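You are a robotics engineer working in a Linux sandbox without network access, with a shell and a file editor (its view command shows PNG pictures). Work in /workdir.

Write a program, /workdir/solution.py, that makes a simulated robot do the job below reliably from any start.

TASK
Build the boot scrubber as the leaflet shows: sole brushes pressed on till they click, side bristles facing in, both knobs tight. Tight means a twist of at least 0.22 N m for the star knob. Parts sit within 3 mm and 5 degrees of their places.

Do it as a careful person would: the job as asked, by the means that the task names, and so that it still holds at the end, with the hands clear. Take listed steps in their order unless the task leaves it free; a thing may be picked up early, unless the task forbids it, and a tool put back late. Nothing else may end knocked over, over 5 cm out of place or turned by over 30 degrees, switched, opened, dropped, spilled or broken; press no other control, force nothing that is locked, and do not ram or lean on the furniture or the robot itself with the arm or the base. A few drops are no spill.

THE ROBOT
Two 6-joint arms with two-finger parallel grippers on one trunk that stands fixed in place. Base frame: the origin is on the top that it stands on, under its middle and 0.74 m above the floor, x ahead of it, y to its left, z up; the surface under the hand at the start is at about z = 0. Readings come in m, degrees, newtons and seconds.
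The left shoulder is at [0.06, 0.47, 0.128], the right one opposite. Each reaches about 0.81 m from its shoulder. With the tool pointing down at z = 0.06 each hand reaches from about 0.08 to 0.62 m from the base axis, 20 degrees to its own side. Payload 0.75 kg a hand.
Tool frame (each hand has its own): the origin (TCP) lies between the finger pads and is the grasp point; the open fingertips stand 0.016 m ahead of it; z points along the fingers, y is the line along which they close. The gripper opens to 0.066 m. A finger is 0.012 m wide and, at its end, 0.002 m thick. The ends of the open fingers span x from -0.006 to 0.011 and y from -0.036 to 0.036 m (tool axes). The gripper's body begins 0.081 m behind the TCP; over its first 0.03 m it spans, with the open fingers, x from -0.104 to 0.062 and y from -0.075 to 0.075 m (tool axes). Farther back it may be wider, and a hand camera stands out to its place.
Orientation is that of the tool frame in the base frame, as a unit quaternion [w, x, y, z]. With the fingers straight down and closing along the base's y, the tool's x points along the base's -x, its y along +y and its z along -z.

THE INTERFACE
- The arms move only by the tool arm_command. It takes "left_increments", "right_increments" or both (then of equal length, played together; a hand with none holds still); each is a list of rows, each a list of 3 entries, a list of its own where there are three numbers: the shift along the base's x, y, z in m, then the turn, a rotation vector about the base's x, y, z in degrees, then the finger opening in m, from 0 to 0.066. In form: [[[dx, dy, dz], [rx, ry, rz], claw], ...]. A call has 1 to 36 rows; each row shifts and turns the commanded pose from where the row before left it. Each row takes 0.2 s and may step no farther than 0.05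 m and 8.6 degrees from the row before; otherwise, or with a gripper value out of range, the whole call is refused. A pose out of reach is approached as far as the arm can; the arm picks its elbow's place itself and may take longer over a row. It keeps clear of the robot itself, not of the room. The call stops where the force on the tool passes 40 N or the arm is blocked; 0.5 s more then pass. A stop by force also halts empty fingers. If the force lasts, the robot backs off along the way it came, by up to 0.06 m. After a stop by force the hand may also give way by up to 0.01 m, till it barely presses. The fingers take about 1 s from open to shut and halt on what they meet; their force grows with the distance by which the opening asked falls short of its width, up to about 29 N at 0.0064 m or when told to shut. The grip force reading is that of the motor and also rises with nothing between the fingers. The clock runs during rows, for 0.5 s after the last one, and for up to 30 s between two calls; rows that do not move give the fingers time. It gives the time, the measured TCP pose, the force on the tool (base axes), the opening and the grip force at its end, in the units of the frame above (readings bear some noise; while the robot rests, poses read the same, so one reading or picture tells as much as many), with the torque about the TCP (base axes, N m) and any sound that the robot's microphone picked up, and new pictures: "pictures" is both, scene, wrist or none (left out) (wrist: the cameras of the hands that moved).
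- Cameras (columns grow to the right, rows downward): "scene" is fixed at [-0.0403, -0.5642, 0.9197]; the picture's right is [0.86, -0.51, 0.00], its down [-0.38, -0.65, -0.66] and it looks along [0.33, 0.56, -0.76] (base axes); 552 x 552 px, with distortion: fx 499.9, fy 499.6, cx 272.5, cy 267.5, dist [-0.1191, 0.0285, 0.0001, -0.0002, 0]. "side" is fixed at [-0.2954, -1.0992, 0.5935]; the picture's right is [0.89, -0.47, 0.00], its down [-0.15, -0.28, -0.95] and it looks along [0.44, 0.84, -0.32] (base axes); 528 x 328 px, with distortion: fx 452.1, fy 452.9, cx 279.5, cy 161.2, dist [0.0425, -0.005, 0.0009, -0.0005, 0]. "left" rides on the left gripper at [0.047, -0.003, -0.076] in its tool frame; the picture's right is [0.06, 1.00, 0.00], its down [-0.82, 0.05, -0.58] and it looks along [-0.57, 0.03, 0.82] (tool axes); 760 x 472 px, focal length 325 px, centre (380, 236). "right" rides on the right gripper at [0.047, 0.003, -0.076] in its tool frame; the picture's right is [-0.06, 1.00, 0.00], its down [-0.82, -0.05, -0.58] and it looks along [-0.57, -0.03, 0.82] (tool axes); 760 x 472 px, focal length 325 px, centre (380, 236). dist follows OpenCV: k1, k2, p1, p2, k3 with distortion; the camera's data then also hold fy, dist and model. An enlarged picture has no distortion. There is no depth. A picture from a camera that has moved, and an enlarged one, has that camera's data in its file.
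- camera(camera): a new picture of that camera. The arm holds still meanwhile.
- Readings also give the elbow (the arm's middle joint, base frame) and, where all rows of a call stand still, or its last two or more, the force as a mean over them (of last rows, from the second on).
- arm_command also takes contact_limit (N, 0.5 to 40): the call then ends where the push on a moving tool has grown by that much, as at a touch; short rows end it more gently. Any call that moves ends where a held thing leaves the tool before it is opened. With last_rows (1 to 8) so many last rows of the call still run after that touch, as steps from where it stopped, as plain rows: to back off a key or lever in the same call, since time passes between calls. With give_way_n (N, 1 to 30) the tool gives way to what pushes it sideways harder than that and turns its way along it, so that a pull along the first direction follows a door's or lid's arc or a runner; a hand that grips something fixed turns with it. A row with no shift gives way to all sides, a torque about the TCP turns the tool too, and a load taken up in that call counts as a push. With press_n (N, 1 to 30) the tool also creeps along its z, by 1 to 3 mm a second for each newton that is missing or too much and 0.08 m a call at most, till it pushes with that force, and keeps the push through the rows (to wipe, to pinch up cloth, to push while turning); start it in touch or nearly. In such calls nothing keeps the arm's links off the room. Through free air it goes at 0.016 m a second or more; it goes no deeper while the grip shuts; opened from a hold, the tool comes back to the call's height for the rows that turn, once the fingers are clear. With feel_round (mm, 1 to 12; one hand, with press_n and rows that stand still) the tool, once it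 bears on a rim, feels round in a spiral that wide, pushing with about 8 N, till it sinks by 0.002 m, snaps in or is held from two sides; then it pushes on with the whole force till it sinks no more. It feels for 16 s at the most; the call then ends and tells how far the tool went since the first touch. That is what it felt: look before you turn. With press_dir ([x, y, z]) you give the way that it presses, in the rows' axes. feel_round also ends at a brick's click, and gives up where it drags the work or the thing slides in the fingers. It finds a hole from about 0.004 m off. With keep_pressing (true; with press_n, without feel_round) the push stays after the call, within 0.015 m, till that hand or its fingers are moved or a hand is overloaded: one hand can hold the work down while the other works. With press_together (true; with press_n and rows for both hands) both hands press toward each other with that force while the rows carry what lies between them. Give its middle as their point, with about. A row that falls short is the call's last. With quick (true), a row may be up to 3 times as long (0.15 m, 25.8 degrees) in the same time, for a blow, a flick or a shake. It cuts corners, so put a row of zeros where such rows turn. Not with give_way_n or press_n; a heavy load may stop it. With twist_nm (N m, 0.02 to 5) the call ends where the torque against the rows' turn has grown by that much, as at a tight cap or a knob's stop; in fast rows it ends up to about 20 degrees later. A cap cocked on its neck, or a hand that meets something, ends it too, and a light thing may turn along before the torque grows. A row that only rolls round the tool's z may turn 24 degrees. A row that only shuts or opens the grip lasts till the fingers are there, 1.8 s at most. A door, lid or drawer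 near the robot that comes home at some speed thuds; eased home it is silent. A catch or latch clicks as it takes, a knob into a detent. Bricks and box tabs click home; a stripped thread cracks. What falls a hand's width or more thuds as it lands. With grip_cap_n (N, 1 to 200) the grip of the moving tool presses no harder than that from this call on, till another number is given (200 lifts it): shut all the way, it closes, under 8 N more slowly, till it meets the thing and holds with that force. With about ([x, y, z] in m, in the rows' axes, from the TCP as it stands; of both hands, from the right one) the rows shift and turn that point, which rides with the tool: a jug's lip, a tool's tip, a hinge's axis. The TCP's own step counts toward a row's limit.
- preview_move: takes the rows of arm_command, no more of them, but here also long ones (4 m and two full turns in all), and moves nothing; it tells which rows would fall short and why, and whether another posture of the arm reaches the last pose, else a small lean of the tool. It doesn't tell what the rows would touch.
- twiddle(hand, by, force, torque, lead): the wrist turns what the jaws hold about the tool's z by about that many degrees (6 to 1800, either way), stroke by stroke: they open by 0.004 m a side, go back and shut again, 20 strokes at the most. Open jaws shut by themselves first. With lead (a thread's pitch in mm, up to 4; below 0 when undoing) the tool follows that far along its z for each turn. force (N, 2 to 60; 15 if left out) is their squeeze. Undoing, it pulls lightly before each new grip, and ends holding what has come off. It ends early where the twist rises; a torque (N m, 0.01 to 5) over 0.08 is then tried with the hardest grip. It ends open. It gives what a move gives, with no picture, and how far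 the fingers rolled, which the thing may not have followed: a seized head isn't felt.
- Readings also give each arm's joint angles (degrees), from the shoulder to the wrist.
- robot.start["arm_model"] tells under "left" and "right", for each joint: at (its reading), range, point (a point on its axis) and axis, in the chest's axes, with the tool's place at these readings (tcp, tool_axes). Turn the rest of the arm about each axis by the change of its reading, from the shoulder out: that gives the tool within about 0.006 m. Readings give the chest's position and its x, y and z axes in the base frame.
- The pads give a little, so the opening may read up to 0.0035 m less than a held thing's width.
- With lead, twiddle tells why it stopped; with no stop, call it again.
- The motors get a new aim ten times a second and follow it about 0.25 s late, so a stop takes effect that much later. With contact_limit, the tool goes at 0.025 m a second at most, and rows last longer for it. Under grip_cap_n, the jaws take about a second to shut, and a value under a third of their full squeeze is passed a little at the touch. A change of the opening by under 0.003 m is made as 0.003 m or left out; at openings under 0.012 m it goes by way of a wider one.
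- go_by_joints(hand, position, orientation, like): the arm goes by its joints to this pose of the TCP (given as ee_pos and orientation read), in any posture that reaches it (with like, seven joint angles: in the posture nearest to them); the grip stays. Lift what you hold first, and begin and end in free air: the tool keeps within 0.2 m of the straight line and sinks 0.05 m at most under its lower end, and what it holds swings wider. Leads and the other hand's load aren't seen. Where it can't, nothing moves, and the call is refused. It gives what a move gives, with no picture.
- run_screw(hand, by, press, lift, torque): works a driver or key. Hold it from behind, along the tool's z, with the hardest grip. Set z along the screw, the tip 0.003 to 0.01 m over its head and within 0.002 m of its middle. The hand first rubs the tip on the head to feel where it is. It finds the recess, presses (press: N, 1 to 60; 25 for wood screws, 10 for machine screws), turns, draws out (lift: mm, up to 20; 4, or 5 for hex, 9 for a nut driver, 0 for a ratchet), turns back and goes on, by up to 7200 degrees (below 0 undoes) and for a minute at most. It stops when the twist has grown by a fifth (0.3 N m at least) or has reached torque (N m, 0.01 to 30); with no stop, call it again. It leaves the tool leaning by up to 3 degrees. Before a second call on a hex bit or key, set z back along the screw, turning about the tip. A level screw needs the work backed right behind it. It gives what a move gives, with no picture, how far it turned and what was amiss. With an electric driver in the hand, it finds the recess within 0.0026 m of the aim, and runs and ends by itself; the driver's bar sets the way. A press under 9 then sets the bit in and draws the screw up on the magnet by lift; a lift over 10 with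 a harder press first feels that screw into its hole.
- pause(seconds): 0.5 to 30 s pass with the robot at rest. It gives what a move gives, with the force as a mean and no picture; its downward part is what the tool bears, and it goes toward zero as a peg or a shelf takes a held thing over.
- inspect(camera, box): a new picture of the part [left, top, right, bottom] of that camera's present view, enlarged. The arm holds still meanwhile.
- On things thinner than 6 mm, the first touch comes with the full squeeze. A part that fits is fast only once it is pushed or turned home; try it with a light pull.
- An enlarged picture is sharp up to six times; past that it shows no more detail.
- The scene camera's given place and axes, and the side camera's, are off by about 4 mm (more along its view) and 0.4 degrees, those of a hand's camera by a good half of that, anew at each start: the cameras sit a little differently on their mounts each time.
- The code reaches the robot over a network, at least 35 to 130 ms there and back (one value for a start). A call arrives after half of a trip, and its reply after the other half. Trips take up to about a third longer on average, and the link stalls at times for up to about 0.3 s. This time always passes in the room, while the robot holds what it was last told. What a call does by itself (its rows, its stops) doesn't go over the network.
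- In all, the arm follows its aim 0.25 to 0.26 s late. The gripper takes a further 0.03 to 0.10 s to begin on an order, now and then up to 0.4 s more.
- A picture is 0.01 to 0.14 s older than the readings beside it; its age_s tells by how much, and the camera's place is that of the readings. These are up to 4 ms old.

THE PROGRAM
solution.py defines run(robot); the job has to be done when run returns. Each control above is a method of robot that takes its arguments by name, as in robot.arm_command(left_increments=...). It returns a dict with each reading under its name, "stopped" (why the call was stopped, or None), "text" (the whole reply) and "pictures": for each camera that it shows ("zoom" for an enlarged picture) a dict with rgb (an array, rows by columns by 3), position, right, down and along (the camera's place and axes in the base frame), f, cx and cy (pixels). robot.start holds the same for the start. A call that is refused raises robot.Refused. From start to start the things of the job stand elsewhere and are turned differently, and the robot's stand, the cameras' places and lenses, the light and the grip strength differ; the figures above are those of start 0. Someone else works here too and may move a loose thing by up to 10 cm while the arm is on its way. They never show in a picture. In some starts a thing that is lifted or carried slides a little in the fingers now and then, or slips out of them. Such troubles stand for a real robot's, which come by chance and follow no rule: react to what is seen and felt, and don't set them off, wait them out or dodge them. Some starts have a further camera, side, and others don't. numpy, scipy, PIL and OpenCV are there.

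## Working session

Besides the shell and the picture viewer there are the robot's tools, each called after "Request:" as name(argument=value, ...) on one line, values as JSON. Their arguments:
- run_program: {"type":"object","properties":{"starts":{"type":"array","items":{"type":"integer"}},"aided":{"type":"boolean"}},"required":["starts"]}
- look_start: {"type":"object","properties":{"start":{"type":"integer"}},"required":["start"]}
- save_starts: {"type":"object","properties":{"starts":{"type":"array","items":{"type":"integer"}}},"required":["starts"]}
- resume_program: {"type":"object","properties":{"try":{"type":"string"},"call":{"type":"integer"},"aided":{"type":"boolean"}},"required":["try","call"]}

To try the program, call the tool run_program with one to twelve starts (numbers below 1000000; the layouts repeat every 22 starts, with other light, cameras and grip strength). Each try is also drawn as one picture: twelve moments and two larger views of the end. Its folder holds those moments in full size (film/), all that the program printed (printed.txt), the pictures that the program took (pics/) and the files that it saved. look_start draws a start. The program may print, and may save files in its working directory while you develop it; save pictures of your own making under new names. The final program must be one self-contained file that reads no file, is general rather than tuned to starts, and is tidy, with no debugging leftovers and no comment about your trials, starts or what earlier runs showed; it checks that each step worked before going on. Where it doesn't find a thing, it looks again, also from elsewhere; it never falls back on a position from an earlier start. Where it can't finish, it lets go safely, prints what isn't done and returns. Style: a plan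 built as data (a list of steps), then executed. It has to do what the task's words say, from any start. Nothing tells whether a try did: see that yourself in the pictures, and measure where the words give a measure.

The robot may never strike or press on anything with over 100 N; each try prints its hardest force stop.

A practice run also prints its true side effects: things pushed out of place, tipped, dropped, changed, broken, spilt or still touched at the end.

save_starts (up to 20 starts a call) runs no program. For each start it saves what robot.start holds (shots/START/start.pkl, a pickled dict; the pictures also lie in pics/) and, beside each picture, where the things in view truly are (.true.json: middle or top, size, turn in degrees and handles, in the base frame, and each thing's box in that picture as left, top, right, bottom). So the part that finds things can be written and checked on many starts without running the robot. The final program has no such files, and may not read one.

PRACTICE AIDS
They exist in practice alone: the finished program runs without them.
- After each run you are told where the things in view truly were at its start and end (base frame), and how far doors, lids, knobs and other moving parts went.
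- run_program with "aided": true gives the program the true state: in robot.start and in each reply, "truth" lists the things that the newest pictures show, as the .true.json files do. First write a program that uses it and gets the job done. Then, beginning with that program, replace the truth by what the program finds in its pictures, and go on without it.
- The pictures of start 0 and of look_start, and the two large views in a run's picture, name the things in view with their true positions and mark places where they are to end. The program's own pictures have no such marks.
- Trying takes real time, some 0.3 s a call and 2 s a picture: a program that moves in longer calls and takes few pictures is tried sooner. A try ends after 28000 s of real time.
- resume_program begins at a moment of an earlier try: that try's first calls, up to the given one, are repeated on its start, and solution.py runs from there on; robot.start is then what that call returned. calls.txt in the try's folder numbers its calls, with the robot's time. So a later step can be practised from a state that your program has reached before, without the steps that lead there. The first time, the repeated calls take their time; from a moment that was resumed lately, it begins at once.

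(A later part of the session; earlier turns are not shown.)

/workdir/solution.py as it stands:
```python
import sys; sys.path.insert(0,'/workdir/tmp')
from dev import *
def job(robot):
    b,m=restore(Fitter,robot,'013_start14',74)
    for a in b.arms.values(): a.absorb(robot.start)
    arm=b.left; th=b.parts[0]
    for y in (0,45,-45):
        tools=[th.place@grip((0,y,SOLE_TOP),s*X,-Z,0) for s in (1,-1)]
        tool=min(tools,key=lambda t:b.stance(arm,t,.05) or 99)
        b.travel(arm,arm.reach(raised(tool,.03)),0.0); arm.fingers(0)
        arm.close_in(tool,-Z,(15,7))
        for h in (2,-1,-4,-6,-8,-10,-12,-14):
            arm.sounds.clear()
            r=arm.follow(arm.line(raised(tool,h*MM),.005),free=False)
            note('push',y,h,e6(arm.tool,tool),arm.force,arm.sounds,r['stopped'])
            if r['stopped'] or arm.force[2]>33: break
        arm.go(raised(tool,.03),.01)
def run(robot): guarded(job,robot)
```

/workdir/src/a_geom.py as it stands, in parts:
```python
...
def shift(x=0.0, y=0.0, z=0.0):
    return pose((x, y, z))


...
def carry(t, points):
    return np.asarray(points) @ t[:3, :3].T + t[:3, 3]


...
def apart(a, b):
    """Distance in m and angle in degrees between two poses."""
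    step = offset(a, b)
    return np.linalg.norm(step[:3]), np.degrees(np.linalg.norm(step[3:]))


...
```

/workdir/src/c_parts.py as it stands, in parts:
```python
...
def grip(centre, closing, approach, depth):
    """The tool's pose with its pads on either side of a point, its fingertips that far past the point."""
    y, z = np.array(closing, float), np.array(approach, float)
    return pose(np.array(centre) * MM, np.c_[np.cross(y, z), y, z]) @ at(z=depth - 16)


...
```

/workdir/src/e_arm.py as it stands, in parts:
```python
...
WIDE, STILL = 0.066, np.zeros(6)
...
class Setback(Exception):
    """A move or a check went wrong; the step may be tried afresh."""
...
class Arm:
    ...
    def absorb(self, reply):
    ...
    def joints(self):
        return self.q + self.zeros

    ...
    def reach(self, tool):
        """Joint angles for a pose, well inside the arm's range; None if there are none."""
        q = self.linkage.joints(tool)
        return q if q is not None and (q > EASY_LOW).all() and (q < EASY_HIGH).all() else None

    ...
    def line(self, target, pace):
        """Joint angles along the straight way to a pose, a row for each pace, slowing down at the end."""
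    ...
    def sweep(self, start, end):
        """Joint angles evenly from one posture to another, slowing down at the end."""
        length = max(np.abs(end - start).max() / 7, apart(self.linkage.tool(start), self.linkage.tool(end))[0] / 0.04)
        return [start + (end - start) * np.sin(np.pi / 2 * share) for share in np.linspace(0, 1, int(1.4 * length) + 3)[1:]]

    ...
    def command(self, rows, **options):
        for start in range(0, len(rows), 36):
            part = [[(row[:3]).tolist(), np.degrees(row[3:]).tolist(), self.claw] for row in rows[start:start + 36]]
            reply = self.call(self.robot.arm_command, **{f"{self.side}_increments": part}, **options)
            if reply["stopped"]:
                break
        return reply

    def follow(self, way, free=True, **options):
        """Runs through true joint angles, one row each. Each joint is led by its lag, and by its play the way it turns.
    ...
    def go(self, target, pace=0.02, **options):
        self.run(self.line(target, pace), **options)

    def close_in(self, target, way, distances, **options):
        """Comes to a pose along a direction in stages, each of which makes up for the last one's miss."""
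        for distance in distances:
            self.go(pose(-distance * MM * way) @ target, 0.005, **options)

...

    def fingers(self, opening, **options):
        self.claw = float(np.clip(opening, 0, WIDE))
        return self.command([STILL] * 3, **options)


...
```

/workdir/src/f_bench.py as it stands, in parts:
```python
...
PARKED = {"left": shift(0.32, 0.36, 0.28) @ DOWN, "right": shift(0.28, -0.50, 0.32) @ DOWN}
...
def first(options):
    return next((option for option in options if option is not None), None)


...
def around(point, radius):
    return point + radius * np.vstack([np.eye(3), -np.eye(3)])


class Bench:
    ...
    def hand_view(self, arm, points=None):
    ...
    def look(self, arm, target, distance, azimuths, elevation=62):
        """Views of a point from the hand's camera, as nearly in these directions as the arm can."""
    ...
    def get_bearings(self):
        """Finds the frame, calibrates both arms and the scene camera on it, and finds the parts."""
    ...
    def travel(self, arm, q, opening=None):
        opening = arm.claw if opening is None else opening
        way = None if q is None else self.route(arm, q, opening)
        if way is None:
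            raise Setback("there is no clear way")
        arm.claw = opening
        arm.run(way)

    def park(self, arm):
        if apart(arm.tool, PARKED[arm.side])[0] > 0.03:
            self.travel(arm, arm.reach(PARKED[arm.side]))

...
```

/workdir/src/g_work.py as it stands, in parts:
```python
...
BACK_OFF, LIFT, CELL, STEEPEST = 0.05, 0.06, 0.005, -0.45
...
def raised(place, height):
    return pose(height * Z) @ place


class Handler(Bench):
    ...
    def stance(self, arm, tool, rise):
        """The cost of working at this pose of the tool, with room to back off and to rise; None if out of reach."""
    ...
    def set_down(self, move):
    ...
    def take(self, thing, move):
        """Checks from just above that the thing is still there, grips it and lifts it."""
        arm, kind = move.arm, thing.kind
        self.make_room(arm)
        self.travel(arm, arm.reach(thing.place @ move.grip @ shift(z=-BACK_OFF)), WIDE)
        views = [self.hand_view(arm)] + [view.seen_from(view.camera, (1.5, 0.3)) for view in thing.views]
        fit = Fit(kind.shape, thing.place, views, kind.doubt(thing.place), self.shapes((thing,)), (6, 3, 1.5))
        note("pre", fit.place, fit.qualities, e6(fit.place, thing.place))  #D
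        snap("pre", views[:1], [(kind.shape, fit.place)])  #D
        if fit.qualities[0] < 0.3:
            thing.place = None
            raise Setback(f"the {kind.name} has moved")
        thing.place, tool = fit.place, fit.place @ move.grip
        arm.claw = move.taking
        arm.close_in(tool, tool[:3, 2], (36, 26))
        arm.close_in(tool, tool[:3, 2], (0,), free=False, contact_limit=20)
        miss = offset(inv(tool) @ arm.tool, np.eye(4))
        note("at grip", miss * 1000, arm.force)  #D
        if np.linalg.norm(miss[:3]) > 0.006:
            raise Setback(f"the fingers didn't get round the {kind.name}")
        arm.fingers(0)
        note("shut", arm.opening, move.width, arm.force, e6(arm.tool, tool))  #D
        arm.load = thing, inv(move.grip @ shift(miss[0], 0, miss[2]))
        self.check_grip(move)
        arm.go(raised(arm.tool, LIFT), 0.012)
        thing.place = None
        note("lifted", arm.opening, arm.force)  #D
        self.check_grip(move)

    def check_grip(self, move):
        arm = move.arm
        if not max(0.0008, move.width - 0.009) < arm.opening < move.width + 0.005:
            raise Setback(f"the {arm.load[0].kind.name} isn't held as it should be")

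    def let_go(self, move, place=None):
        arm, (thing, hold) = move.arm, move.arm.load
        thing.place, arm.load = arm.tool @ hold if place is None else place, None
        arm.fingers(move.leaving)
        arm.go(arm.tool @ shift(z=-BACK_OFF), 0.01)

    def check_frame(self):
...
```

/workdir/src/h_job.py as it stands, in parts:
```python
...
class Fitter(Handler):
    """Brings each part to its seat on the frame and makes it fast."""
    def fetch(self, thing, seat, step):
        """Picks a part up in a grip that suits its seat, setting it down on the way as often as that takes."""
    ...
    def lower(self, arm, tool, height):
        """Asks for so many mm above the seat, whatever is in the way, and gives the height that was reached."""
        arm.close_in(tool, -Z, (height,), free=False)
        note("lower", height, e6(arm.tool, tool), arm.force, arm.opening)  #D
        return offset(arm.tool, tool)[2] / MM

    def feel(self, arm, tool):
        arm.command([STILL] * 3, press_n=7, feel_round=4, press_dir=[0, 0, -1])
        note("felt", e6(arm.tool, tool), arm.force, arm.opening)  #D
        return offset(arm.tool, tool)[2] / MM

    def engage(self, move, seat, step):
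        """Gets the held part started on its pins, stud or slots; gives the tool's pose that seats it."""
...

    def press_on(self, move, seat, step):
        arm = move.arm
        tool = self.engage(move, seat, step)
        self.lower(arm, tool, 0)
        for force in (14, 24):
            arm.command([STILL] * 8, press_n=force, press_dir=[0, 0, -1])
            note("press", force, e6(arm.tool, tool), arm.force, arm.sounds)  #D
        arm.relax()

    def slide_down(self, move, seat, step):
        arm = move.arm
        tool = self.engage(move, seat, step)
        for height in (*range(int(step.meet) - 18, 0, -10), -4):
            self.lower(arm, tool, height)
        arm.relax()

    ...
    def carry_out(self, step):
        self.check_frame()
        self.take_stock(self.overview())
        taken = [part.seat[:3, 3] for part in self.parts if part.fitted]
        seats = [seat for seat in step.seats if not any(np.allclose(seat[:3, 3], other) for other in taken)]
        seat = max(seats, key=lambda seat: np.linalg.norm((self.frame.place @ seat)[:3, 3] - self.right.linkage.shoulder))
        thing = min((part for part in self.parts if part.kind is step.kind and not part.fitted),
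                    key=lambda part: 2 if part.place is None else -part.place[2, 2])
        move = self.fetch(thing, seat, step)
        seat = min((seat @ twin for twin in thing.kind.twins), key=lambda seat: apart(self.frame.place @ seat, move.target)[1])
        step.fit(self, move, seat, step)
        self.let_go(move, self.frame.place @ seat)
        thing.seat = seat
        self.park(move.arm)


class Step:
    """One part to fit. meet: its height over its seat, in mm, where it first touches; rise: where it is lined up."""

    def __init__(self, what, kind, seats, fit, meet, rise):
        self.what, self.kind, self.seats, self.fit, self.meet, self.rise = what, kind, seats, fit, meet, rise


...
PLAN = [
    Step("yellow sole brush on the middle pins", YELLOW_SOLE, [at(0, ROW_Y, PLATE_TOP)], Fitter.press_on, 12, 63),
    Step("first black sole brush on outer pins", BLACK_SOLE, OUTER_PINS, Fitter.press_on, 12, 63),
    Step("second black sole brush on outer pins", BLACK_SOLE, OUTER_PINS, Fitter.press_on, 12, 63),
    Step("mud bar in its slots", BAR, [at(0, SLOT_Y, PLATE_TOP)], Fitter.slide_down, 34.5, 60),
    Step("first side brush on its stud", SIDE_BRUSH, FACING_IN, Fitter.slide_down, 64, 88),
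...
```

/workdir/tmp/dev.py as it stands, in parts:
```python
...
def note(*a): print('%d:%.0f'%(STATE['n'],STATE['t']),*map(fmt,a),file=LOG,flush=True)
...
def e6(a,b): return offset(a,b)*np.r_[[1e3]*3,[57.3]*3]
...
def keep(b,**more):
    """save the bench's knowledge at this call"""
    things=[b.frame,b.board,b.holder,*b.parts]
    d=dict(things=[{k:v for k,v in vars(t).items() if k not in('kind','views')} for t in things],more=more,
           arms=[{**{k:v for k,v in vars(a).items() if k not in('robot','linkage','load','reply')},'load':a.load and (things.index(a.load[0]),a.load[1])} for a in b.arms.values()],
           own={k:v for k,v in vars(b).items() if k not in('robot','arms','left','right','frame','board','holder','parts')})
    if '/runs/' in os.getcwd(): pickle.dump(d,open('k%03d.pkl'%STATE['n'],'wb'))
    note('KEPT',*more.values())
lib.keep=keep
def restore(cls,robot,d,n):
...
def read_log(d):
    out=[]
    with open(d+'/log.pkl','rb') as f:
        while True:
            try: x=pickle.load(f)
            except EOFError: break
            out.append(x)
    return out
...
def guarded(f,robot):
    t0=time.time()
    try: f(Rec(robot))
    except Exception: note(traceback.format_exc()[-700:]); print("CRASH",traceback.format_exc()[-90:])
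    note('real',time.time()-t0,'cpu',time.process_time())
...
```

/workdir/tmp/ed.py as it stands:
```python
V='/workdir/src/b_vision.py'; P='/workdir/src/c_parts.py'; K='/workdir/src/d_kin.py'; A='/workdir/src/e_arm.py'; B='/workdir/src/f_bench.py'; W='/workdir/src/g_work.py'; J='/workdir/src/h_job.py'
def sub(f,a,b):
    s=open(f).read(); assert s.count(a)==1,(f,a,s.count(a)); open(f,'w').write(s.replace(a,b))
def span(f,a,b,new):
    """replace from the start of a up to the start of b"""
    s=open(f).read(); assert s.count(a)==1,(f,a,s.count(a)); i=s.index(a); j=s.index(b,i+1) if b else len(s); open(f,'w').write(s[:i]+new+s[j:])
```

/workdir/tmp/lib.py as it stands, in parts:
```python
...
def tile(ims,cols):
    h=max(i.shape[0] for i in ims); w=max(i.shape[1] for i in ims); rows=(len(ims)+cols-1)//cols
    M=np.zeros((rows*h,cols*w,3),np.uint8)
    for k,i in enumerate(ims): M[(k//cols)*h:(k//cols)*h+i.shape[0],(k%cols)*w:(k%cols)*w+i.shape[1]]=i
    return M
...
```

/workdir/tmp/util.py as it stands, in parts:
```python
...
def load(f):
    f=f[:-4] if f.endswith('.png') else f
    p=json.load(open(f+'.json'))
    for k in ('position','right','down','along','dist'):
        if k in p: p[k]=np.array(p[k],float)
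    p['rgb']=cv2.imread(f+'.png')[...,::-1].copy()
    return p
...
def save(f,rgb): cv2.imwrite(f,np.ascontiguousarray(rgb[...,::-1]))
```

```bash
cd /workdir; cut -c1-200 runs/014_start14/dbg.txt
```

```text
79:187 push 0 2 [-0.21 -0.42 2.57 -0.13 -0.10 0.09] [-0.30 -0.20 1.60] () None
80:188 push 0 -1 [0.00 -0.91 1.40 -0.35 -0.10 0.09] [0.20 0.20 9.20] () None
81:190 push 0 -4 [0.10 -2.01 1.06 -0.69 -0.33 0.09] [-2.00 0.20 15.2] () None
82:191 push 0 -6 [0.08 -2.22 1.06 -0.58 -0.44 -0.03] [-0.90 0.00 14.4] () None
83:192 push 0 -8 [0.17 -2.73 1.28 -0.69 -0.56 -0.03] [-1.40 -0.10 17.8] () None
84:194 push 0 -10 [0.18 -3.22 1.31 -0.92 -0.57 -0.03] [-3.80 3.40 17.2] () None
85:196 push 0 -12 [0.17 -3.23 1.32 -0.92 -0.68 -0.03] [-3.30 1.90 20.6] () None
86:197 push 0 -14 [0.07 -3.33 1.22 -0.92 -0.68 -0.03] [-4.70 4.80 25.3] () None
92:207 push 45 2 [0.34 -1.06 2.72 -0.24 -0.05 0.09] [-0.40 -0.40 0.90] () None
93:208 push 45 -1 [0.75 -1.05 1.32 -0.24 0.06 0.09] [0.10 -1.20 2.70] () None
94:210 push 45 -4 [0.52 -1.46 0.88 -0.46 -0.28 -0.03] [0.50 2.40 16.0] () None
95:211 push 45 -6 [0.61 -1.67 0.68 -0.47 -0.39 0.09] [-0.90 1.50 19.0] () None
96:212 push 45 -8 [0.62 -1.77 0.70 -0.58 -0.40 0.09] [-2.10 2.30 20.7] () None
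97:214 push 45 -10 [0.62 -1.76 0.76 -0.92 -0.63 -0.03] [-5.00 5.60 23.9] () None
98:216 push 45 -12 [0.62 -1.76 0.76 -0.92 -0.63 -0.03] [-4.70 6.10 25.9] () None
99:217 push 45 -14 [0.61 -1.87 0.79 -1.03 -0.75 -0.03] [-5.90 7.70 24.8] () None
105:226 push -45 2 [0.19 -0.39 3.47 0.21 0.00 -0.03] [0.00 -1.50 0.60] () None
106:228 push -45 -1 [0.79 -0.68 0.62 -0.12 -0.12 -0.03] [-0.50 -0.40 7.70] () None
107:229 push -45 -4 [0.79 -0.68 0.52 -0.12 -0.12 -0.03] [0.30 -1.10 11.3] () None
108:230 push -45 -6 [0.80 -0.97 0.65 -0.35 -0.13 -0.03] [-3.30 4.30 13.7] () None
109:232 push -45 -8 [0.80 -0.97 0.55 -0.35 -0.13 -0.03] [-3.70 3.80 16.5] () None
110:233 push -45 -10 [0.80 -1.07 0.55 -0.35 -0.13 -0.03] [-3.80 4.00 20.0] () None
111:235 push -45 -12 [0.79 -1.07 0.58 -0.46 -0.36 -0.14] [-2.80 4.00 21.4] () None
112:236 push -45 -14 [0.80 -1.17 0.60 -0.58 -0.36 -0.14] [-5.50 6.10 24.8] () None
113:238 real 46.5 cpu 1.18
```

```bash
cd /workdir; sed -i 's/for h in (2,-1,-4,-6,-8,-10,-12,-14)/for h in (2,-6,-12,-15,-18,-21,-24,-27,-30)/; s/arm.force\[2\]>33/arm.force[2]>38/' solution.py
```

```text
(no output)
```

Request:
resume_program(try="013_start14", call=74)

```text
start 14: the program ran to its end; ended at 243 s after 37 calls; force stops 3, the hardest at 43 N; side effects: none; picture: runs/015_start14/film.png
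truly, at the start (base frame, m): scrubber frame middle [0.324, 0.114, 0.061], turned -90.0 degrees; mud bar middle [0.473, 0.095, 0.038], turned -87.0 degrees; blue side brush middle [0.157, -0.129, 0.033], turned 56.0 degrees; blue side brush middle [0.346, -0.205, 0.032], turned 116.0 degrees; black sole brush middle [0.351, 0.389, 0.025], turned 96.0 degrees; yellow sole brush middle [0.295, 0.312, 0.031], turned -78.0 degrees; black sole brush middle [0.298, 0.484, 0.023], turned 94.0 degrees; star knob middle [0.483, 0.422, 0.015], turned -1.0 degrees; star knob middle [0.471, 0.337, 0.015], turned -58.0 degrees; sole brush board middle [0.322, 0.383, 0.004], turned -78.0 degrees; yellow glove cap middle [0.4, -0.385, 0.036], turned -90.0 degrees; blower unit middle [0.316, -0.6, 0.043], turned -90.0 degrees; blue filter cover middle [0.26, -0.348, 0.022], turned -90.0 degrees; orange boot nozzle middle [0.383, -0.311, 0.048], turned -90.0 degrees; short tube middle [0.475, -0.385, 0.052], turned -90.0 degrees; long tube middle [0.475, -0.311, 0.082], turned -90.0 degrees
truly, at the end (base frame, m): scrubber frame middle [0.324, 0.114, 0.061], turned -90.0 degrees; mud bar middle [0.473, 0.095, 0.038], turned -87.0 degrees; blue side brush middle [0.157, -0.129, 0.033], turned 56.0 degrees; blue side brush middle [0.346, -0.205, 0.032], turned 116.0 degrees; black sole brush middle [0.351, 0.389, 0.025], turned 96.0 degrees; yellow sole brush middle [0.342, 0.114, 0.032], turned -89.0 degrees; black sole brush middle [0.298, 0.484, 0.023], turned 94.0 degrees; star knob middle [0.483, 0.422, 0.015], turned -1.0 degrees; star knob middle [0.471, 0.337, 0.015], turned -58.0 degrees; bar holder middle [0.473, 0.095, 0.011], turned -87.0 degrees; leaflet middle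 [0.62, 0.118, 0.133], turned -90.0 degrees; sole brush board middle [0.322, 0.383, 0.004], turned -78.0 degrees; blower unit middle [0.316, -0.6, 0.043], turned -90.0 degrees; side brush board middle [0.245, -0.146, 0.015], turned -88.0 degrees; yellow glove cap middle [0.4, -0.385, 0.036], turned -90.0 degrees; blue filter cover middle [0.26, -0.348, 0.022], turned -90.0 degrees
```

```bash
cd /workdir; cut -c1-200 runs/015_start14/dbg.txt
```

```text
79:187 push 0 2 [0.61 -0.71 2.28 -0.24 -0.10 -0.03] [-0.10 0.00 2.60] () None
80:189 push 0 -6 [0.79 -3.12 1.27 -0.69 -0.45 0.09] [-1.60 0.00 14.9] () None
81:190 push 0 -12 [0.68 -3.42 1.26 -1.15 -0.80 -0.03] [-2.50 1.90 22.0] () None
82:192 push 0 -15 [0.59 -3.31 1.29 -1.37 -0.92 -0.02] [-4.50 4.60 25.4] () None
83:194 push 0 -18 [0.59 -3.41 1.41 -1.49 -0.92 -0.02] [-6.30 6.40 27.7] () None
84:196 push 0 -21 [0.59 -3.41 1.43 -1.60 -1.04 -0.02] [-8.00 9.10 31.1] () None
85:198    ! arm_command stopped in row 8 (left hand): the force on the tool passed its limit at 42 N (the readings are from after the stop); the commanded pose is now the measured one stopped in row 8
85:198 push 0 -24 [0.29 -3.61 1.72 -1.60 -0.92 -0.02] [-1.70 1.70 3.30] () stopped in row 8 (left hand): the force on the tool passed its limit at 42 N (the readings are from after the stop); the comm
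91:208 push 45 2 [-0.57 -0.47 5.25 -0.35 -0.16 0.09] [1.00 -0.70 1.40] () None
92:210 push 45 -6 [-0.17 -1.46 0.71 -0.69 -0.29 0.09] [-0.10 1.20 12.1] () None
93:211 push 45 -12 [-0.08 -1.86 0.65 -0.92 -0.52 0.09] [-3.10 3.70 20.6] () None
94:213 push 45 -15 [-0.18 -1.76 0.72 -1.26 -0.75 0.09] [-4.20 5.50 21.8] () None
95:215 push 45 -18 [-0.18 -1.96 0.76 -1.49 -0.87 -0.02] [-4.30 5.20 28.7] () None
96:217 push 45 -21 [-0.07 -2.05 0.89 -1.71 -0.88 -0.14] [-6.00 8.70 35.3] () None
97:219    ! arm_command stopped in row 7 (left hand): the force on the tool passed its limit at 42 N (the readings are from after the stop); the commanded pose is now the measured one stopped in row 7
97:219 push 45 -24 [-0.38 -2.35 0.93 -1.94 -1.11 -0.25] [-2.90 1.50 4.40] () stopped in row 7 (left hand): the force on the tool passed its limit at 42 N (the readings are from after the stop); the co
103:228 push -45 2 [-0.41 0.22 2.28 0.10 0.00 0.08] [0.50 -0.80 1.20] () None
104:230 push -45 -6 [-0.01 -0.07 0.55 -0.24 -0.24 -0.03] [-1.40 0.60 17.6] () None
105:231 push -45 -12 [-0.01 -0.07 0.61 -0.58 -0.47 -0.03] [-4.00 3.50 22.6] () None
106:233 push -45 -15 [-0.10 -0.16 0.65 -0.80 -0.59 -0.03] [-5.50 6.00 25.7] () None
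107:235 push -45 -18 [-0.10 -0.36 0.66 -0.91 -0.60 -0.25] [-7.90 8.40 29.3] () None
108:237 push -45 -21 [-0.10 -0.35 0.72 -1.25 -0.83 -0.25] [-8.10 8.40 29.4] () None
109:239 push -45 -24 [-0.10 -0.35 0.65 -1.36 -0.95 -0.25] [-10.0 9.60 36.9] () None
110:241    ! arm_command stopped in row 8 (left hand): the force on the tool passed its limit at 43 N (the readings are from after the stop); the commanded pose is now the measured one stopped in row 
110:241 push -45 -27 [0.11 -1.54 1.16 -2.04 -1.31 -0.25] [-0.40 1.20 4.40] () stopped in row 8 (left hand): the force on the tool passed its limit at 43 N (the readings are from after the stop); the c
111:242 real 50.4 cpu 1.21
```

```bash
cd /workdir; cat > solution.py <<'E'
import sys; sys.path.insert(0,'/workdir/tmp')
from dev import *
def job(robot):
    b,m=restore(Fitter,robot,'013_start14',74)
    for a in b.arms.values(): a.absorb(robot.start)
    arm=b.left; th=b.parts[0]; ims=[]
    p=carry(th.place,np.array([0,0,.005]))
    for az,el in ((-90,40),(0,45)):
        V=b.look(arm,p,.2,[az],el)
        for q in ((0,0,.005),(0,.06,0),(0.05,.05,0)):
            v=b.hand_view(arm,around(carry(th.place,np.array(q)),.03 if q[1] else .08)); ims.append(cv2.resize(v.rgb,(600,373)))
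    save('look.jpg',tile(ims,3))
def run(robot): guarded(job,robot)
E
grep -h "yellow sole brush middle" runs/012_start3/printed.txt | head -3; ls runs/012_start3
```

```text
calls.txt
dbg.txt
film
film.png
log.pkl
pics
printed.txt
solution.py
```

Request:
resume_program(try="013_start14", call=74)

```text
start 14: the program ran to its end; ended at 194 s after 10 calls; force stops 0; side effects: none; picture: runs/016_start14/film.png
truly, at the start (base frame, m): scrubber frame middle [0.324, 0.114, 0.061], turned -90.0 degrees; mud bar middle [0.473, 0.095, 0.038], turned -87.0 degrees; blue side brush middle [0.157, -0.129, 0.033], turned 56.0 degrees; blue side brush middle [0.346, -0.205, 0.032], turned 116.0 degrees; black sole brush middle [0.351, 0.389, 0.025], turned 96.0 degrees; yellow sole brush middle [0.295, 0.312, 0.031], turned -78.0 degrees; black sole brush middle [0.298, 0.484, 0.023], turned 94.0 degrees; star knob middle [0.483, 0.422, 0.015], turned -1.0 degrees; star knob middle [0.471, 0.337, 0.015], turned -58.0 degrees; sole brush board middle [0.322, 0.383, 0.004], turned -78.0 degrees; yellow glove cap middle [0.4, -0.385, 0.036], turned -90.0 degrees; blower unit middle [0.316, -0.6, 0.043], turned -90.0 degrees; blue filter cover middle [0.26, -0.348, 0.022], turned -90.0 degrees; orange boot nozzle middle [0.383, -0.311, 0.048], turned -90.0 degrees; short tube middle [0.475, -0.385, 0.052], turned -90.0 degrees; long tube middle [0.475, -0.311, 0.082], turned -90.0 degrees
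truly, at the end (base frame, m): scrubber frame middle [0.324, 0.114, 0.061], turned -90.0 degrees; mud bar middle [0.473, 0.095, 0.038], turned -87.0 degrees; blue side brush middle [0.157, -0.129, 0.033], turned 56.0 degrees; blue side brush middle [0.346, -0.205, 0.032], turned 116.0 degrees; black sole brush middle [0.351, 0.389, 0.025], turned 96.0 degrees; yellow sole brush middle [0.342, 0.114, 0.032], turned -90.0 degrees; black sole brush middle [0.298, 0.484, 0.023], turned 94.0 degrees; star knob middle [0.483, 0.422, 0.015], turned -1.0 degrees; star knob middle [0.471, 0.337, 0.015], turned -58.0 degrees; bar holder middle [0.473, 0.095, 0.011], turned -87.0 degrees; side brush board middle [0.245, -0.146, 0.015], turned -88.0 degrees; sole brush board middle [0.322, 0.383, 0.004], turned -78.0 degrees; blower unit middle [0.316, -0.6, 0.043], turned -90.0 degrees; yellow glove cap middle [0.4, -0.385, 0.036], turned -90.0 degrees; blue filter cover middle [0.26, -0.348, 0.022], turned -90.0 degrees; leaflet middle [0.62, 0.118, 0.133], turned -90.0 degrees
```

View /workdir/runs/016_start14/look.jpg

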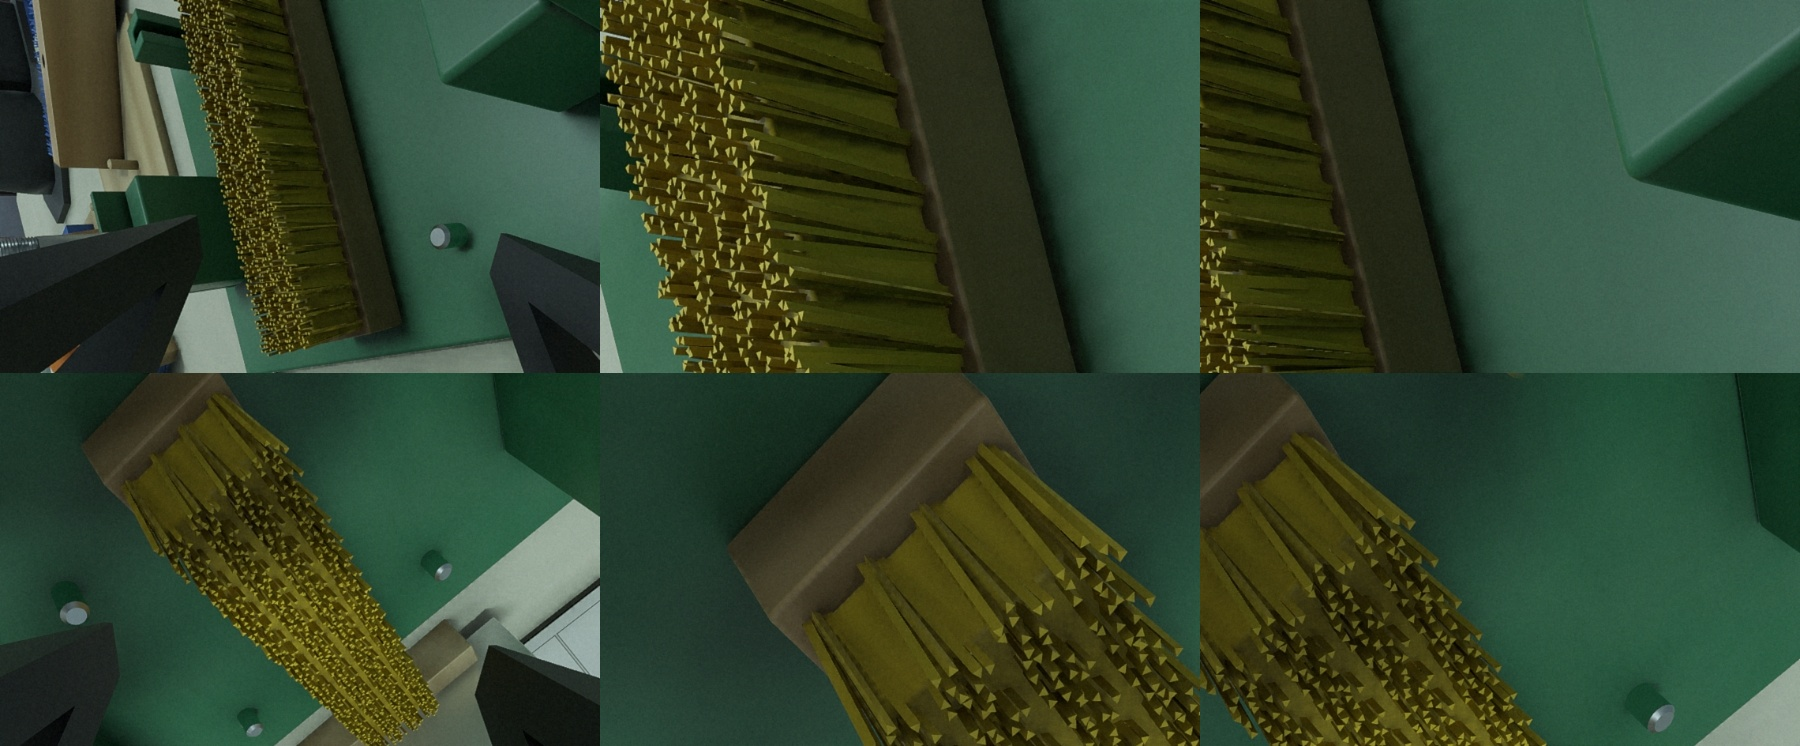

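```bash
cd /workdir; cat > tmp/t34.py <<'E'
from dev import *
import sys
for d,lo,hi in (('013_start14',66,72),('013_start5',68,77),('013_start5',135,141)):
    L=read_log('/workdir/runs/'+d)
    for n in range(lo,hi+1):
        name,kw,r=L[n]
        print(d,n,name,{k:v for k,v in kw.items() if 'incr' not in k},len(kw.get('left_increments',[])),np.round(np.array(r['left_ee_pos'])*1e3,1),r['left_ft_force'],r['left_moment'],r['left_opening'],r.get('heard'))
E
cd tmp; python t34.py; cd ..; grep -iE "snap|pop|press|lower|felt" runs/012_start3/dbg.txt runs/012_start10/dbg.txt runs/011_start3/dbg.txt| cut -c1-200 | head -20
```

```text
013_start14 66 arm_command {} 4 [340.2 119.6  65.5] [-0.7, -0.5, 1.2] [0.05, 0.09, 0.01] 0.0313 None
013_start14 67 arm_command {} 5 [339.6 119.1  54.9] [-0.3, -0.4, 1.3] [0.1, 0.09, 0.03] 0.0313 None
013_start14 68 arm_command {} 3 [339.7 119.   53.4] [-1.9, 2.3, 14.2] [0.27, 0.16, 0.05] 0.0313 None
013_start14 69 arm_command {'press_n': 14, 'press_dir': [0, 0, -1]} 8 [339.7 119.   53.4] [-1.8, 2.0, 15.8] [0.24, 0.22, 0.02] 0.0313 None
013_start14 70 arm_command {'press_n': 24, 'press_dir': [0, 0, -1]} 8 [339.7 118.8  52.2] [-4.5, 5.7, 23.8] [0.39, 0.21, -0.01] 0.0313 None
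013_start14 71 arm_command {} 3 [339.7 118.8  52.1] [-3.0, 4.8, 23.3] [0.36, 0.26, 0.0] 0.0313 None
013_start14 72 arm_command {} 3 [339.4 119.2  40.4] [-0.1, -0.3, 1.4] [0.09, 0.04, -0.01] 0.0434 None
013_start5 68 arm_command {} 4 [278.7 110.   68.2] [-0.2, -0.2, 0.0] [0.0, 0.06, -0.01] 0.0311 None
013_start5 69 arm_command {} 5 [278.6 109.8  61.8] [0.0, 3.2, 10.6] [0.29, 0.11, 0.01] 0.0311 None
013_start5 70 arm_command {'press_n': 7, 'feel_round': 4, 'press_dir': [0, 0, -1]} 3 [277.5 109.8  52.2] [0.1, -0.2, -1.2] [0.17, 0.09, 0.0] 0.0313 snap
013_start5 71 arm_command {} 3 [277.7 109.6  52.3] [-4.4, 7.1, -5.0] [-0.08, 0.03, 0.02] 0.0313 None
013_start5 72 arm_command {'press_n': 14, 'press_dir': [0, 0, -1]} 8 [278.4 109.6  50.8] [-7.5, 12.6, 10.0] [0.2, 0.04, 0.09] 0.0313 None
013_start5 73 arm_command {'press_n': 24, 'press_dir': [0, 0, -1]} 8 [280.7 109.6  45.5] [-8.5, 16.9, 20.8] [0.65, 0.16, 0.08] 0.0313 None
013_start5 74 arm_command {} 3 [282.3 109.3  42.5] [-10.8, 20.9, 21.2] [0.7, 0.16, 0.1] 0.0313 None
013_start5 75 arm_command {} 3 [283.  104.   41.8] [-4.1, 9.1, 14.2] [0.53, 0.14, 0.12] 0.0443 None
013_start5 76 arm_command {} 7 [286.  100.4  79.3] [1.5, -0.6, -1.9] [-0.07, -0.07, 0.0] 0.0433 pop
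013_start5 77 arm_command {} 36 [320.8 352.6 277. ] [0.4, 0.1, -0.2] [-0.03, -0.07, -0.03] 0.0433 None
013_start5 135 arm_command {} 4 [332.5 161.5  58.7] [0.4, -0.6, 1.6] [0.09, 0.02, 0.03] 0.0311 None
013_start5 136 arm_command {} 5 [332.3 161.8  48.6] [1.0, -2.1, 1.0] [0.03, 0.03, 0.03] 0.0311 None
013_start5 137 arm_command {} 4 [332.5 161.2  44.2] [-0.2, 1.4, 6.2] [0.15, 0.23, 0.04] 0.0311 None
013_start5 138 arm_command {'press_n': 14, 'press_dir': [0, 0, -1]} 8 [332.8 161.1  43.4] [-2.2, 3.6, 11.2] [0.17, 0.17, 0.03] 0.0313 None
013_start5 139 arm_command {'press_n': 24, 'press_dir': [0, 0, -1]} 8 [332.9 160.8  42.7] [-5.9, 5.8, 21.2] [0.38, 0.25, 0.05] 0.0313 None
013_start5 140 arm_command {} 3 [332.8 161.1  43. ] [0.5, -2.6, 7.2] [0.11, 0.22, -0.01] 0.0313 None
013_start5 141 arm_command {} 3 [333.2 160.6  43. ] [1.3, -4.6, 2.0] [0.22, 0.15, 0.05] 0.0426 None
runs/011_start3/dbg.txt:63:160    ! arm_command stopped in row 3 (left hand): it sank and bears again, or is held from two sides; the commanded pose is now the measured one the left tool went since th
runs/011_start3/dbg.txt:63:160 felt [-0.83 -0.13 2.49 -0.45 -0.60 -0.63] [-1.00 -0.20 -0.20] 0.0312
runs/011_start3/dbg.txt:65:163    ! arm_command None heard: pop ['heard']
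runs/011_start3/dbg.txt:72:184    ! arm_command stopped in row 3 (left hand): it sank and bears again, or is held from two sides; the commanded pose is now the measured one the left tool went since th
runs/011_start3/dbg.txt:72:184 felt [-1.13 -0.04 1.40 -0.34 -0.37 -0.06] [-0.10 0.00 0.40] 0.0312
runs/011_start3/dbg.txt:74:187    ! arm_command None heard: pop ['heard']
runs/011_start3/dbg.txt:81:211 felt [11.8 -2.40 9.24 -1.29 -0.63 -0.88] [-4.70 6.30 9.00] 0.0312
runs/011_start3/dbg.txt:89:231 felt [-2.05 1.46 -1.98 -1.35 -0.52 0.44] [-0.30 0.00 6.60] 0.0312
runs/011_start3/dbg.txt:92:235    ! arm_command None heard: snap ['heard']
runs/011_start3/dbg.txt:92:235 press 10 [-2.33 1.26 -2.88 -1.59 -0.53 0.10] [-1.60 2.10 10.2] 0.0312
runs/011_start3/dbg.txt:93:237 press 18 [-2.32 1.27 -2.98 -1.70 -0.65 0.11] [-4.20 5.50 15.5] 0.0312
runs/011_start3/dbg.txt:94:239 press 25 [-2.30 1.28 -3.09 -2.03 -0.89 0.12] [-7.30 8.90 24.2] 0.0312
```

```bash
cd /workdir; cat > solution.py <<'E'
import sys; sys.path.insert(0,'/workdir/tmp')
from dev import *
def job(robot):
    b,m=restore(Fitter,robot,'013_start14',74)
    for a in b.arms.values(): a.absorb(robot.start)
    arm=b.left; th=b.parts[0]
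    tools=[th.place@grip((0,0,SOLE_TOP-10),s*X,-Z,10) for s in (1,-1)]
    tool=min(tools,key=lambda t:b.stance(arm,t,.05) or 99)
    b.travel(arm,arm.reach(raised(tool,.05)),0.05)
    arm.close_in(tool,-Z,(25,10,0)); arm.fingers(0)
    tool=arm.tool
    for h in (2,4,6,8,10,12,14,16,8,4,2,0,-2,-4,-6,-9,-12,-15,-6,0,3,6,9,12,9,3,0,-3,-6,-9,-12,-15,-2):
        arm.sounds.clear()
        r=arm.follow(arm.line(raised(tool,h*MM),.005),free=False)
        z=''
        if h in(16,12,-15,0,-6):
            r=robot.camera(camera='left'); z=[t['centre'] for t in r['truth'] if 'yellow sole' in t['name']] if isinstance(r['truth'],list) else r['truth']
        note('push',h,e6(arm.tool,tool)[:3],arm.force,arm.sounds,z)
    arm.fingers(.05); arm.go(raised(tool,.05))
def run(robot): guarded(job,robot)
E
```

```text
(no output)
```

Request:
resume_program(try="013_start14", call=74, aided=true)

```text
start 14: the program ran to its end; ended at 239 s after 51 calls; force stops 0; side effects: none; picture: runs/017_start14/film.png
truly, at the start (base frame, m): scrubber frame middle [0.324, 0.114, 0.061], turned -90.0 degrees; mud bar middle [0.473, 0.095, 0.038], turned -87.0 degrees; blue side brush middle [0.157, -0.129, 0.033], turned 56.0 degrees; blue side brush middle [0.346, -0.205, 0.032], turned 116.0 degrees; black sole brush middle [0.351, 0.389, 0.025], turned 96.0 degrees; yellow sole brush middle [0.295, 0.312, 0.031], turned -78.0 degrees; black sole brush middle [0.298, 0.484, 0.023], turned 94.0 degrees; star knob middle [0.483, 0.422, 0.015], turned -1.0 degrees; star knob middle [0.471, 0.337, 0.015], turned -58.0 degrees; sole brush board middle [0.322, 0.383, 0.004], turned -78.0 degrees; yellow glove cap middle [0.4, -0.385, 0.036], turned -90.0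 degrees; blower unit middle [0.316, -0.6, 0.043], turned -90.0 degrees; blue filter cover middle [0.26, -0.348, 0.022], turned -90.0 degrees; orange boot nozzle middle [0.383, -0.311, 0.048], turned -90.0 degrees; short tube middle [0.475, -0.385, 0.052], turned -90.0 degrees; long tube middle [0.475, -0.311, 0.082], turned -90.0 degrees
truly, at the end (base frame, m): scrubber frame middle [0.324, 0.114, 0.061], turned -90.0 degrees; mud bar middle [0.473, 0.095, 0.038], turned -87.0 degrees; blue side brush middle [0.157, -0.129, 0.033], turned 56.0 degrees; blue side brush middle [0.346, -0.205, 0.032], turned 116.0 degrees; black sole brush middle [0.351, 0.389, 0.025], turned 96.0 degrees; yellow sole brush middle [0.342, 0.114, 0.032], turned -90.0 degrees; black sole brush middle [0.298, 0.484, 0.023], turned 94.0 degrees; star knob middle [0.483, 0.422, 0.015], turned -1.0 degrees; star knob middle [0.471, 0.337, 0.015], turned -58.0 degrees; bar holder middle [0.473, 0.095, 0.011], turned -87.0 degrees; leaflet middle [0.62, 0.118, 0.133], turned -90.0 degrees; sole brush board middle [0.322, 0.383, 0.004], turned -78.0 degrees; side brush board middle [0.245, -0.146, 0.015], turned -88.0 degrees; blower unit middle [0.316, -0.6, 0.043], turned -90.0 degrees; yellow glove cap middle [0.4, -0.385, 0.036], turned -90.0 degrees; blue filter cover middle [0.26, -0.348, 0.022], turned -90.0 degrees
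```

```bash
cd /workdir; cut -c1-140 runs/017_start14/dbg.txt | grep -v '!'
```

```text
80:189 push 2 [-0.19 0.10 0.52] [-2.10 2.50 -0.40] () 
81:191 push 4 [-0.22 0.18 0.23] [2.50 -5.10 -1.10] () 
82:192 push 6 [-0.39 0.41 0.76] [8.40 -10.1 -7.10] () 
83:193 push 8 [0.31 0.09 5.26] [0.50 -2.40 -2.60] () 
84:195 push 10 [0.11 0.18 7.08] [0.40 -1.80 -3.00] () 
86:196 push 12 [-0.39 1.47 8.90] [-1.20 0.00 -2.40] () ((0.342 0.115 0.041))
87:197 push 14 [0.51 0.37 11.4] [0.50 -1.40 -1.80] () 
89:198 push 16 [0.71 0.06 12.2] [0.40 -1.00 -2.60] () ((0.343 0.114 0.044))
90:200 push 8 [1.12 -1.22 10.7] [2.80 -2.90 -1.00] () 
91:201 push 4 [0.82 -1.02 7.73] [-0.90 2.60 11.3] () 
92:203 push 2 [0.81 -1.02 7.64] [-1.00 1.40 16.9] () 
94:204 push 0 [0.81 -1.12 7.65] [-2.50 2.30 18.7] () ((0.343 0.113 0.04))
95:206 push -2 [0.81 -1.32 7.45] [-2.70 3.90 21.2] () 
96:207 push -4 [0.80 -1.43 7.26] [-4.30 4.30 22.0] () 
98:209 push -6 [0.80 -1.13 7.41] [-2.90 3.30 22.8] () ((0.343 0.113 0.04))
99:211 push -9 [1.01 -1.51 6.77] [-4.10 5.60 25.1] () 
100:213 push -12 [1.40 -1.52 5.00] [-5.70 7.50 24.1] () 
102:215 push -15 [1.61 -1.51 4.42] [-5.60 8.20 26.2] () ((0.343 0.113 0.04))
104:216 push -6 [0.40 -0.09 -3.63] [1.40 -1.80 2.70] () ((0.342 0.114 0.032))
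106:218 push 0 [0.50 -0.60 -1.26] [-0.30 1.00 -0.20] () ((0.342 0.114 0.034))
107:219 push 3 [0.40 -0.50 0.27] [3.70 -3.90 -2.20] () 
108:220 push 6 [0.31 -0.20 0.77] [5.70 -7.00 -4.90] () 
109:222 push 9 [-0.58 0.99 6.69] [-0.30 0.70 -3.00] () 
111:223 push 12 [-0.07 -0.01 9.55] [0.50 -1.80 -1.50] () ((0.342 0.114 0.045))
112:225 push 9 [0.41 0.58 8.69] [2.10 -3.40 -1.30] () 
113:226 push 3 [0.21 -0.10 2.37] [0.00 -0.10 0.80] () 
115:227 push 0 [0.20 -0.10 0.36] [-0.60 0.30 0.30] () ((0.342 0.114 0.036))
116:229 push -3 [0.60 -0.70 -1.27] [0.00 -0.70 1.10] () 
118:230 push -6 [0.70 -0.49 -3.67] [0.90 1.00 9.50] () ((0.342 0.114 0.032))
119:231 push -9 [0.80 -0.49 -3.87] [-2.10 3.20 16.6] () 
120:233 push -12 [0.79 -0.39 -3.92] [-2.20 3.10 18.7] () 
122:234 push -15 [0.79 -0.39 -4.02] [-3.00 4.90 22.2] () ((0.342 0.114 0.031))
123:236 push -2 [0.49 -0.20 -3.25] [-1.20 3.20 -1.60] () 
125:239 real 67.1 cpu 1.75
```

```bash
cd /workdir; cat > solution.py <<'E'
import sys; sys.path.insert(0,'/workdir/tmp')
from dev import *
def job(robot):
    b,m=restore(Fitter,robot,'013_start14',74)
    for a in b.arms.values(): a.absorb(robot.start)
    arm=b.left; th=b.parts[0]
    tools=[th.place@grip((0,0,SOLE_TOP-10),s*X,-Z,10) for s in (1,-1)]
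    tool=min(tools,key=lambda t:b.stance(arm,t,.05) or 99)
    b.travel(arm,arm.reach(raised(tool,.05)),0.05)
    arm.close_in(tool,-Z,(25,10,0)); arm.fingers(0)
    tool=arm.tool
    def rep(w):
        r=robot.camera(camera='left'); z=[(t['centre'],t['yaw'],t['tilt']) for t in r['truth'] if 'yellow sole' in t['name']]
        note(w,e6(arm.tool,tool),arm.force,arm.sounds,z); arm.sounds.clear()
    D=[0,0,-1]
    arm.command([STILL]*8,press_n=10,press_dir=D); rep('p10')
    arm.command([STILL]*8,press_n=10,press_dir=D,feel_round=2); rep('f10')
    arm.command([STILL]*8,press_n=18,press_dir=D,give_way_n=2); rep('g18')
    arm.command([STILL]*8,press_n=18,press_dir=D,feel_round=3); rep('f18')
    arm.command([STILL]*12,press_n=30,press_dir=D,give_way_n=2); rep('g30')
    arm.command([STILL]*12,press_n=30,press_dir=D,feel_round=3); rep('f30')
    arm.fingers(.06); rep('open'); arm.go(raised(tool,.05)); rep('up')
def run(robot): guarded(job,robot)
E
```

```text
(no output)
```

Request:
resume_program(try="013_start14", call=74, aided=true)

```text
start 14: the program ran to its end; ended at 243 s after 21 calls; force stops 1, the hardest at 42 N; side effects: none; picture: runs/018_start14/film.png
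truly, at the start (base frame, m): scrubber frame middle [0.324, 0.114, 0.061], turned -90.0 degrees; mud bar middle [0.473, 0.095, 0.038], turned -87.0 degrees; blue side brush middle [0.157, -0.129, 0.033], turned 56.0 degrees; blue side brush middle [0.346, -0.205, 0.032], turned 116.0 degrees; black sole brush middle [0.351, 0.389, 0.025], turned 96.0 degrees; yellow sole brush middle [0.295, 0.312, 0.031], turned -78.0 degrees; black sole brush middle [0.298, 0.484, 0.023], turned 94.0 degrees; star knob middle [0.483, 0.422, 0.015], turned -1.0 degrees; star knob middle [0.471, 0.337, 0.015], turned -58.0 degrees; sole brush board middle [0.322, 0.383, 0.004], turned -78.0 degrees; yellow glove cap middle [0.4, -0.385, 0.036], turned -90.0 degrees; blower unit middle [0.316, -0.6, 0.043], turned -90.0 degrees; blue filter cover middle [0.26, -0.348, 0.022], turned -90.0 degrees; orange boot nozzle middle [0.383, -0.311, 0.048], turned -90.0 degrees; short tube middle [0.475, -0.385, 0.052], turned -90.0 degrees; long tube middle [0.475, -0.311, 0.082], turned -90.0 degrees
truly, at the end (base frame, m): scrubber frame middle [0.324, 0.114, 0.061], turned -90.0 degrees; mud bar middle [0.473, 0.095, 0.038], turned -87.0 degrees; blue side brush middle [0.157, -0.129, 0.033], turned 56.0 degrees; blue side brush middle [0.346, -0.205, 0.032], turned 116.0 degrees; black sole brush middle [0.351, 0.389, 0.025], turned 96.0 degrees; yellow sole brush middle [0.342, 0.114, 0.031], turned -90.0 degrees; black sole brush middle [0.298, 0.484, 0.023], turned 94.0 degrees; star knob middle [0.483, 0.422, 0.015], turned -1.0 degrees; star knob middle [0.471, 0.337, 0.015], turned -58.0 degrees; bar holder middle [0.473, 0.095, 0.011], turned -87.0 degrees; leaflet middle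 [0.62, 0.118, 0.133], turned -90.0 degrees; sole brush board middle [0.322, 0.383, 0.004], turned -78.0 degrees; side brush board middle [0.245, -0.146, 0.015], turned -88.0 degrees; blower unit middle [0.316, -0.6, 0.043], turned -90.0 degrees; yellow glove cap middle [0.4, -0.385, 0.036], turned -90.0 degrees; blue filter cover middle [0.26, -0.348, 0.022], turned -90.0 degrees
```

```bash
cd /workdir; cut -c1-240 runs/018_start14/dbg.txt | grep -v '! arm_command None  '
```

```text
81:191 p10 [-0.10 -0.00 0.00 -0.00 0.00 0.00] [1.00 -0.10 11.7] () (((0.342 0.114 0.032) -90 0))
82:208    ! arm_command None the left tool went since the first touch: [0.0, -0.0001, -0.0001] (the left tool went since the first touch truth)
83:208 f10 [-0.11 -0.11 -0.11 0.11 0.00 -0.00] [0.00 1.00 15.2] () (((0.342 0.114 0.032) -90 0))
85:210 g18 [-0.00 -0.00 -0.18 -0.11 -0.12 -0.12] [-0.70 2.90 18.4] () (((0.343 0.114 0.032) -90 0))
86:227    ! arm_command None the left tool went since the first touch: [-0.0003, -0.0004, -0.0004] (the left tool went since the first touch truth)
87:227 f18 [-0.31 -0.41 -0.59 0.45 0.35 -0.23] [1.90 7.10 19.5] () (((0.342 0.113 0.032) -90 1))
88:230    ! arm_command None heard: snap (heard truth)
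89:230 g30 [-0.13 0.19 -4.42 -0.23 -0.46 -0.12] [-1.80 8.10 25.8] (snap) (((0.342 0.114 0.031) -90 0))
90:238    ! arm_command stopped in row 12 (left hand): the force on the tool passed its limit at 42 N (the readings are from after the stop); the commanded pose is now the measured one the left tool went since the first touch: [0.0005, 0.00
91:238 f30 [0.30 0.40 -4.54 -0.90 0.52 -0.09] [0.80 -0.70 -4.70] () (((0.342 0.114 0.031) -90 0))
93:241 open [0.12 0.21 -4.44 -1.01 0.63 -0.09] [-0.70 0.80 -0.60] () (((0.342 0.114 0.031) -90 0))
95:243 up [0.92 -2.16 67.5 -0.79 -0.58 -0.01] [0.20 0.40 -0.80] () (((0.342 0.114 0.031) -90 0))
95:243 real 68.7 cpu 1.4
```

```bash
cd /workdir; cat > tmp/e2.py <<'E'
import sys; sys.path.insert(0,'/workdir/tmp')
from ed import *
sub(A,'''    def fingers(self, opening''','''    def press(self, force, rows=10, **options):
        """Pushes straight down with this force."""
        return self.command([STILL] * rows, press_n=force, press_dir=[0, 0, -1], **options)

    def fingers(self, opening''')
span(J,'    def press_on(','    def slide_down','''    def press_on(self, move, seat, step):
        arm = move.arm
        tool = self.engage(move, seat, step)
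        self.lower(arm, tool, 0)
        for force in (16, 30, 30, 30):
            if "snap" not in arm.sounds:
                arm.press(force, give_way_n=2)
                note("press", force, e6(arm.tool, tool), arm.force, arm.sounds)  #D
        arm.press(1, give_way_n=1)
        note("eased", e6(arm.tool, tool), arm.force, arm.sounds)  #D
        if "snap" not in arm.sounds:
            raise Setback(f"the {arm.load[0].kind.name} didn't click")

''')
sub(J,'''        arm.command([STILL] * 3, press_n=7, feel_round=4, press_dir=[0, 0, -1])''','''        arm.press(7, 3, feel_round=4)''')
sub(J,'''        move = self.fetch(thing, seat, step)
''','''        move = self.fetch(thing, seat, step)
        keep(self, move={**vars(move), "arm": move.arm.side}, seat=seat, step=PLAN.index(step))  #D
''')
sub(W,'''        arm.fingers(move.leaving)
''','''        arm.fingers(move.leaving)
        note("let go", e6(arm.tool @ hold, thing.place), arm.force, arm.sounds)  #D
''')
sub(W,'''        arm.load = thing, inv(move.grip @ shift(miss[0], 0, miss[2]))
''','''        arm.load, move.source = (thing, inv(move.grip @ shift(miss[0], 0, miss[2]))), thing.place
        self.last_move = move
''')
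sub(J,'''

class Step:''','''
    def recover(self):
        """Puts back what is still held, and gets the hands clear."""
        for arm in self.arms.values():
            if arm.load:
                move = self.last_move
                try:
                    self.check_grip(move)
                    arm.go(raised(arm.tool, LIFT), 0.01)
                    move.target, move.leaving = move.source, move.taking
                    self.set_down(move)
                except Setback:
                    arm.load[0].place, arm.load = None, None
            if apart(arm.tool, PARKED[arm.side])[0] > 0.03:
                arm.fingers(max(arm.claw, arm.opening + 0.012))
                arm.follow(first(arm.sweep(arm.joints, q) for h in (0.06, 0.03, 0) for q in [arm.linkage.joints(arm.tool @ shift(z=-h), arm.joints)] if q is not None))
                self.park(arm)


class Step:''')
E
python tmp/e2.py; sed -i "s/    note('KEPT',\*more.values())/    note('KEPT',*[v for v in more.values() if isinstance(v,int)],*more)/" tmp/dev.py
cat > solution.py <<'E'
import sys; sys.path.insert(0,'/workdir/tmp')
from dev import *
def job(robot):
    b=Fitter(robot); b.get_bearings()
    for i,s in enumerate(PLAN):
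        for attempt in range(3):
            keep(b,step=i)
            try: b.carry_out(s); break
            except Setback as e:
                note('SETBACK',e); b.recover()
        else: print('failed',i)
def run(robot): guarded(job,robot)
E
```

```text
(no output)
```

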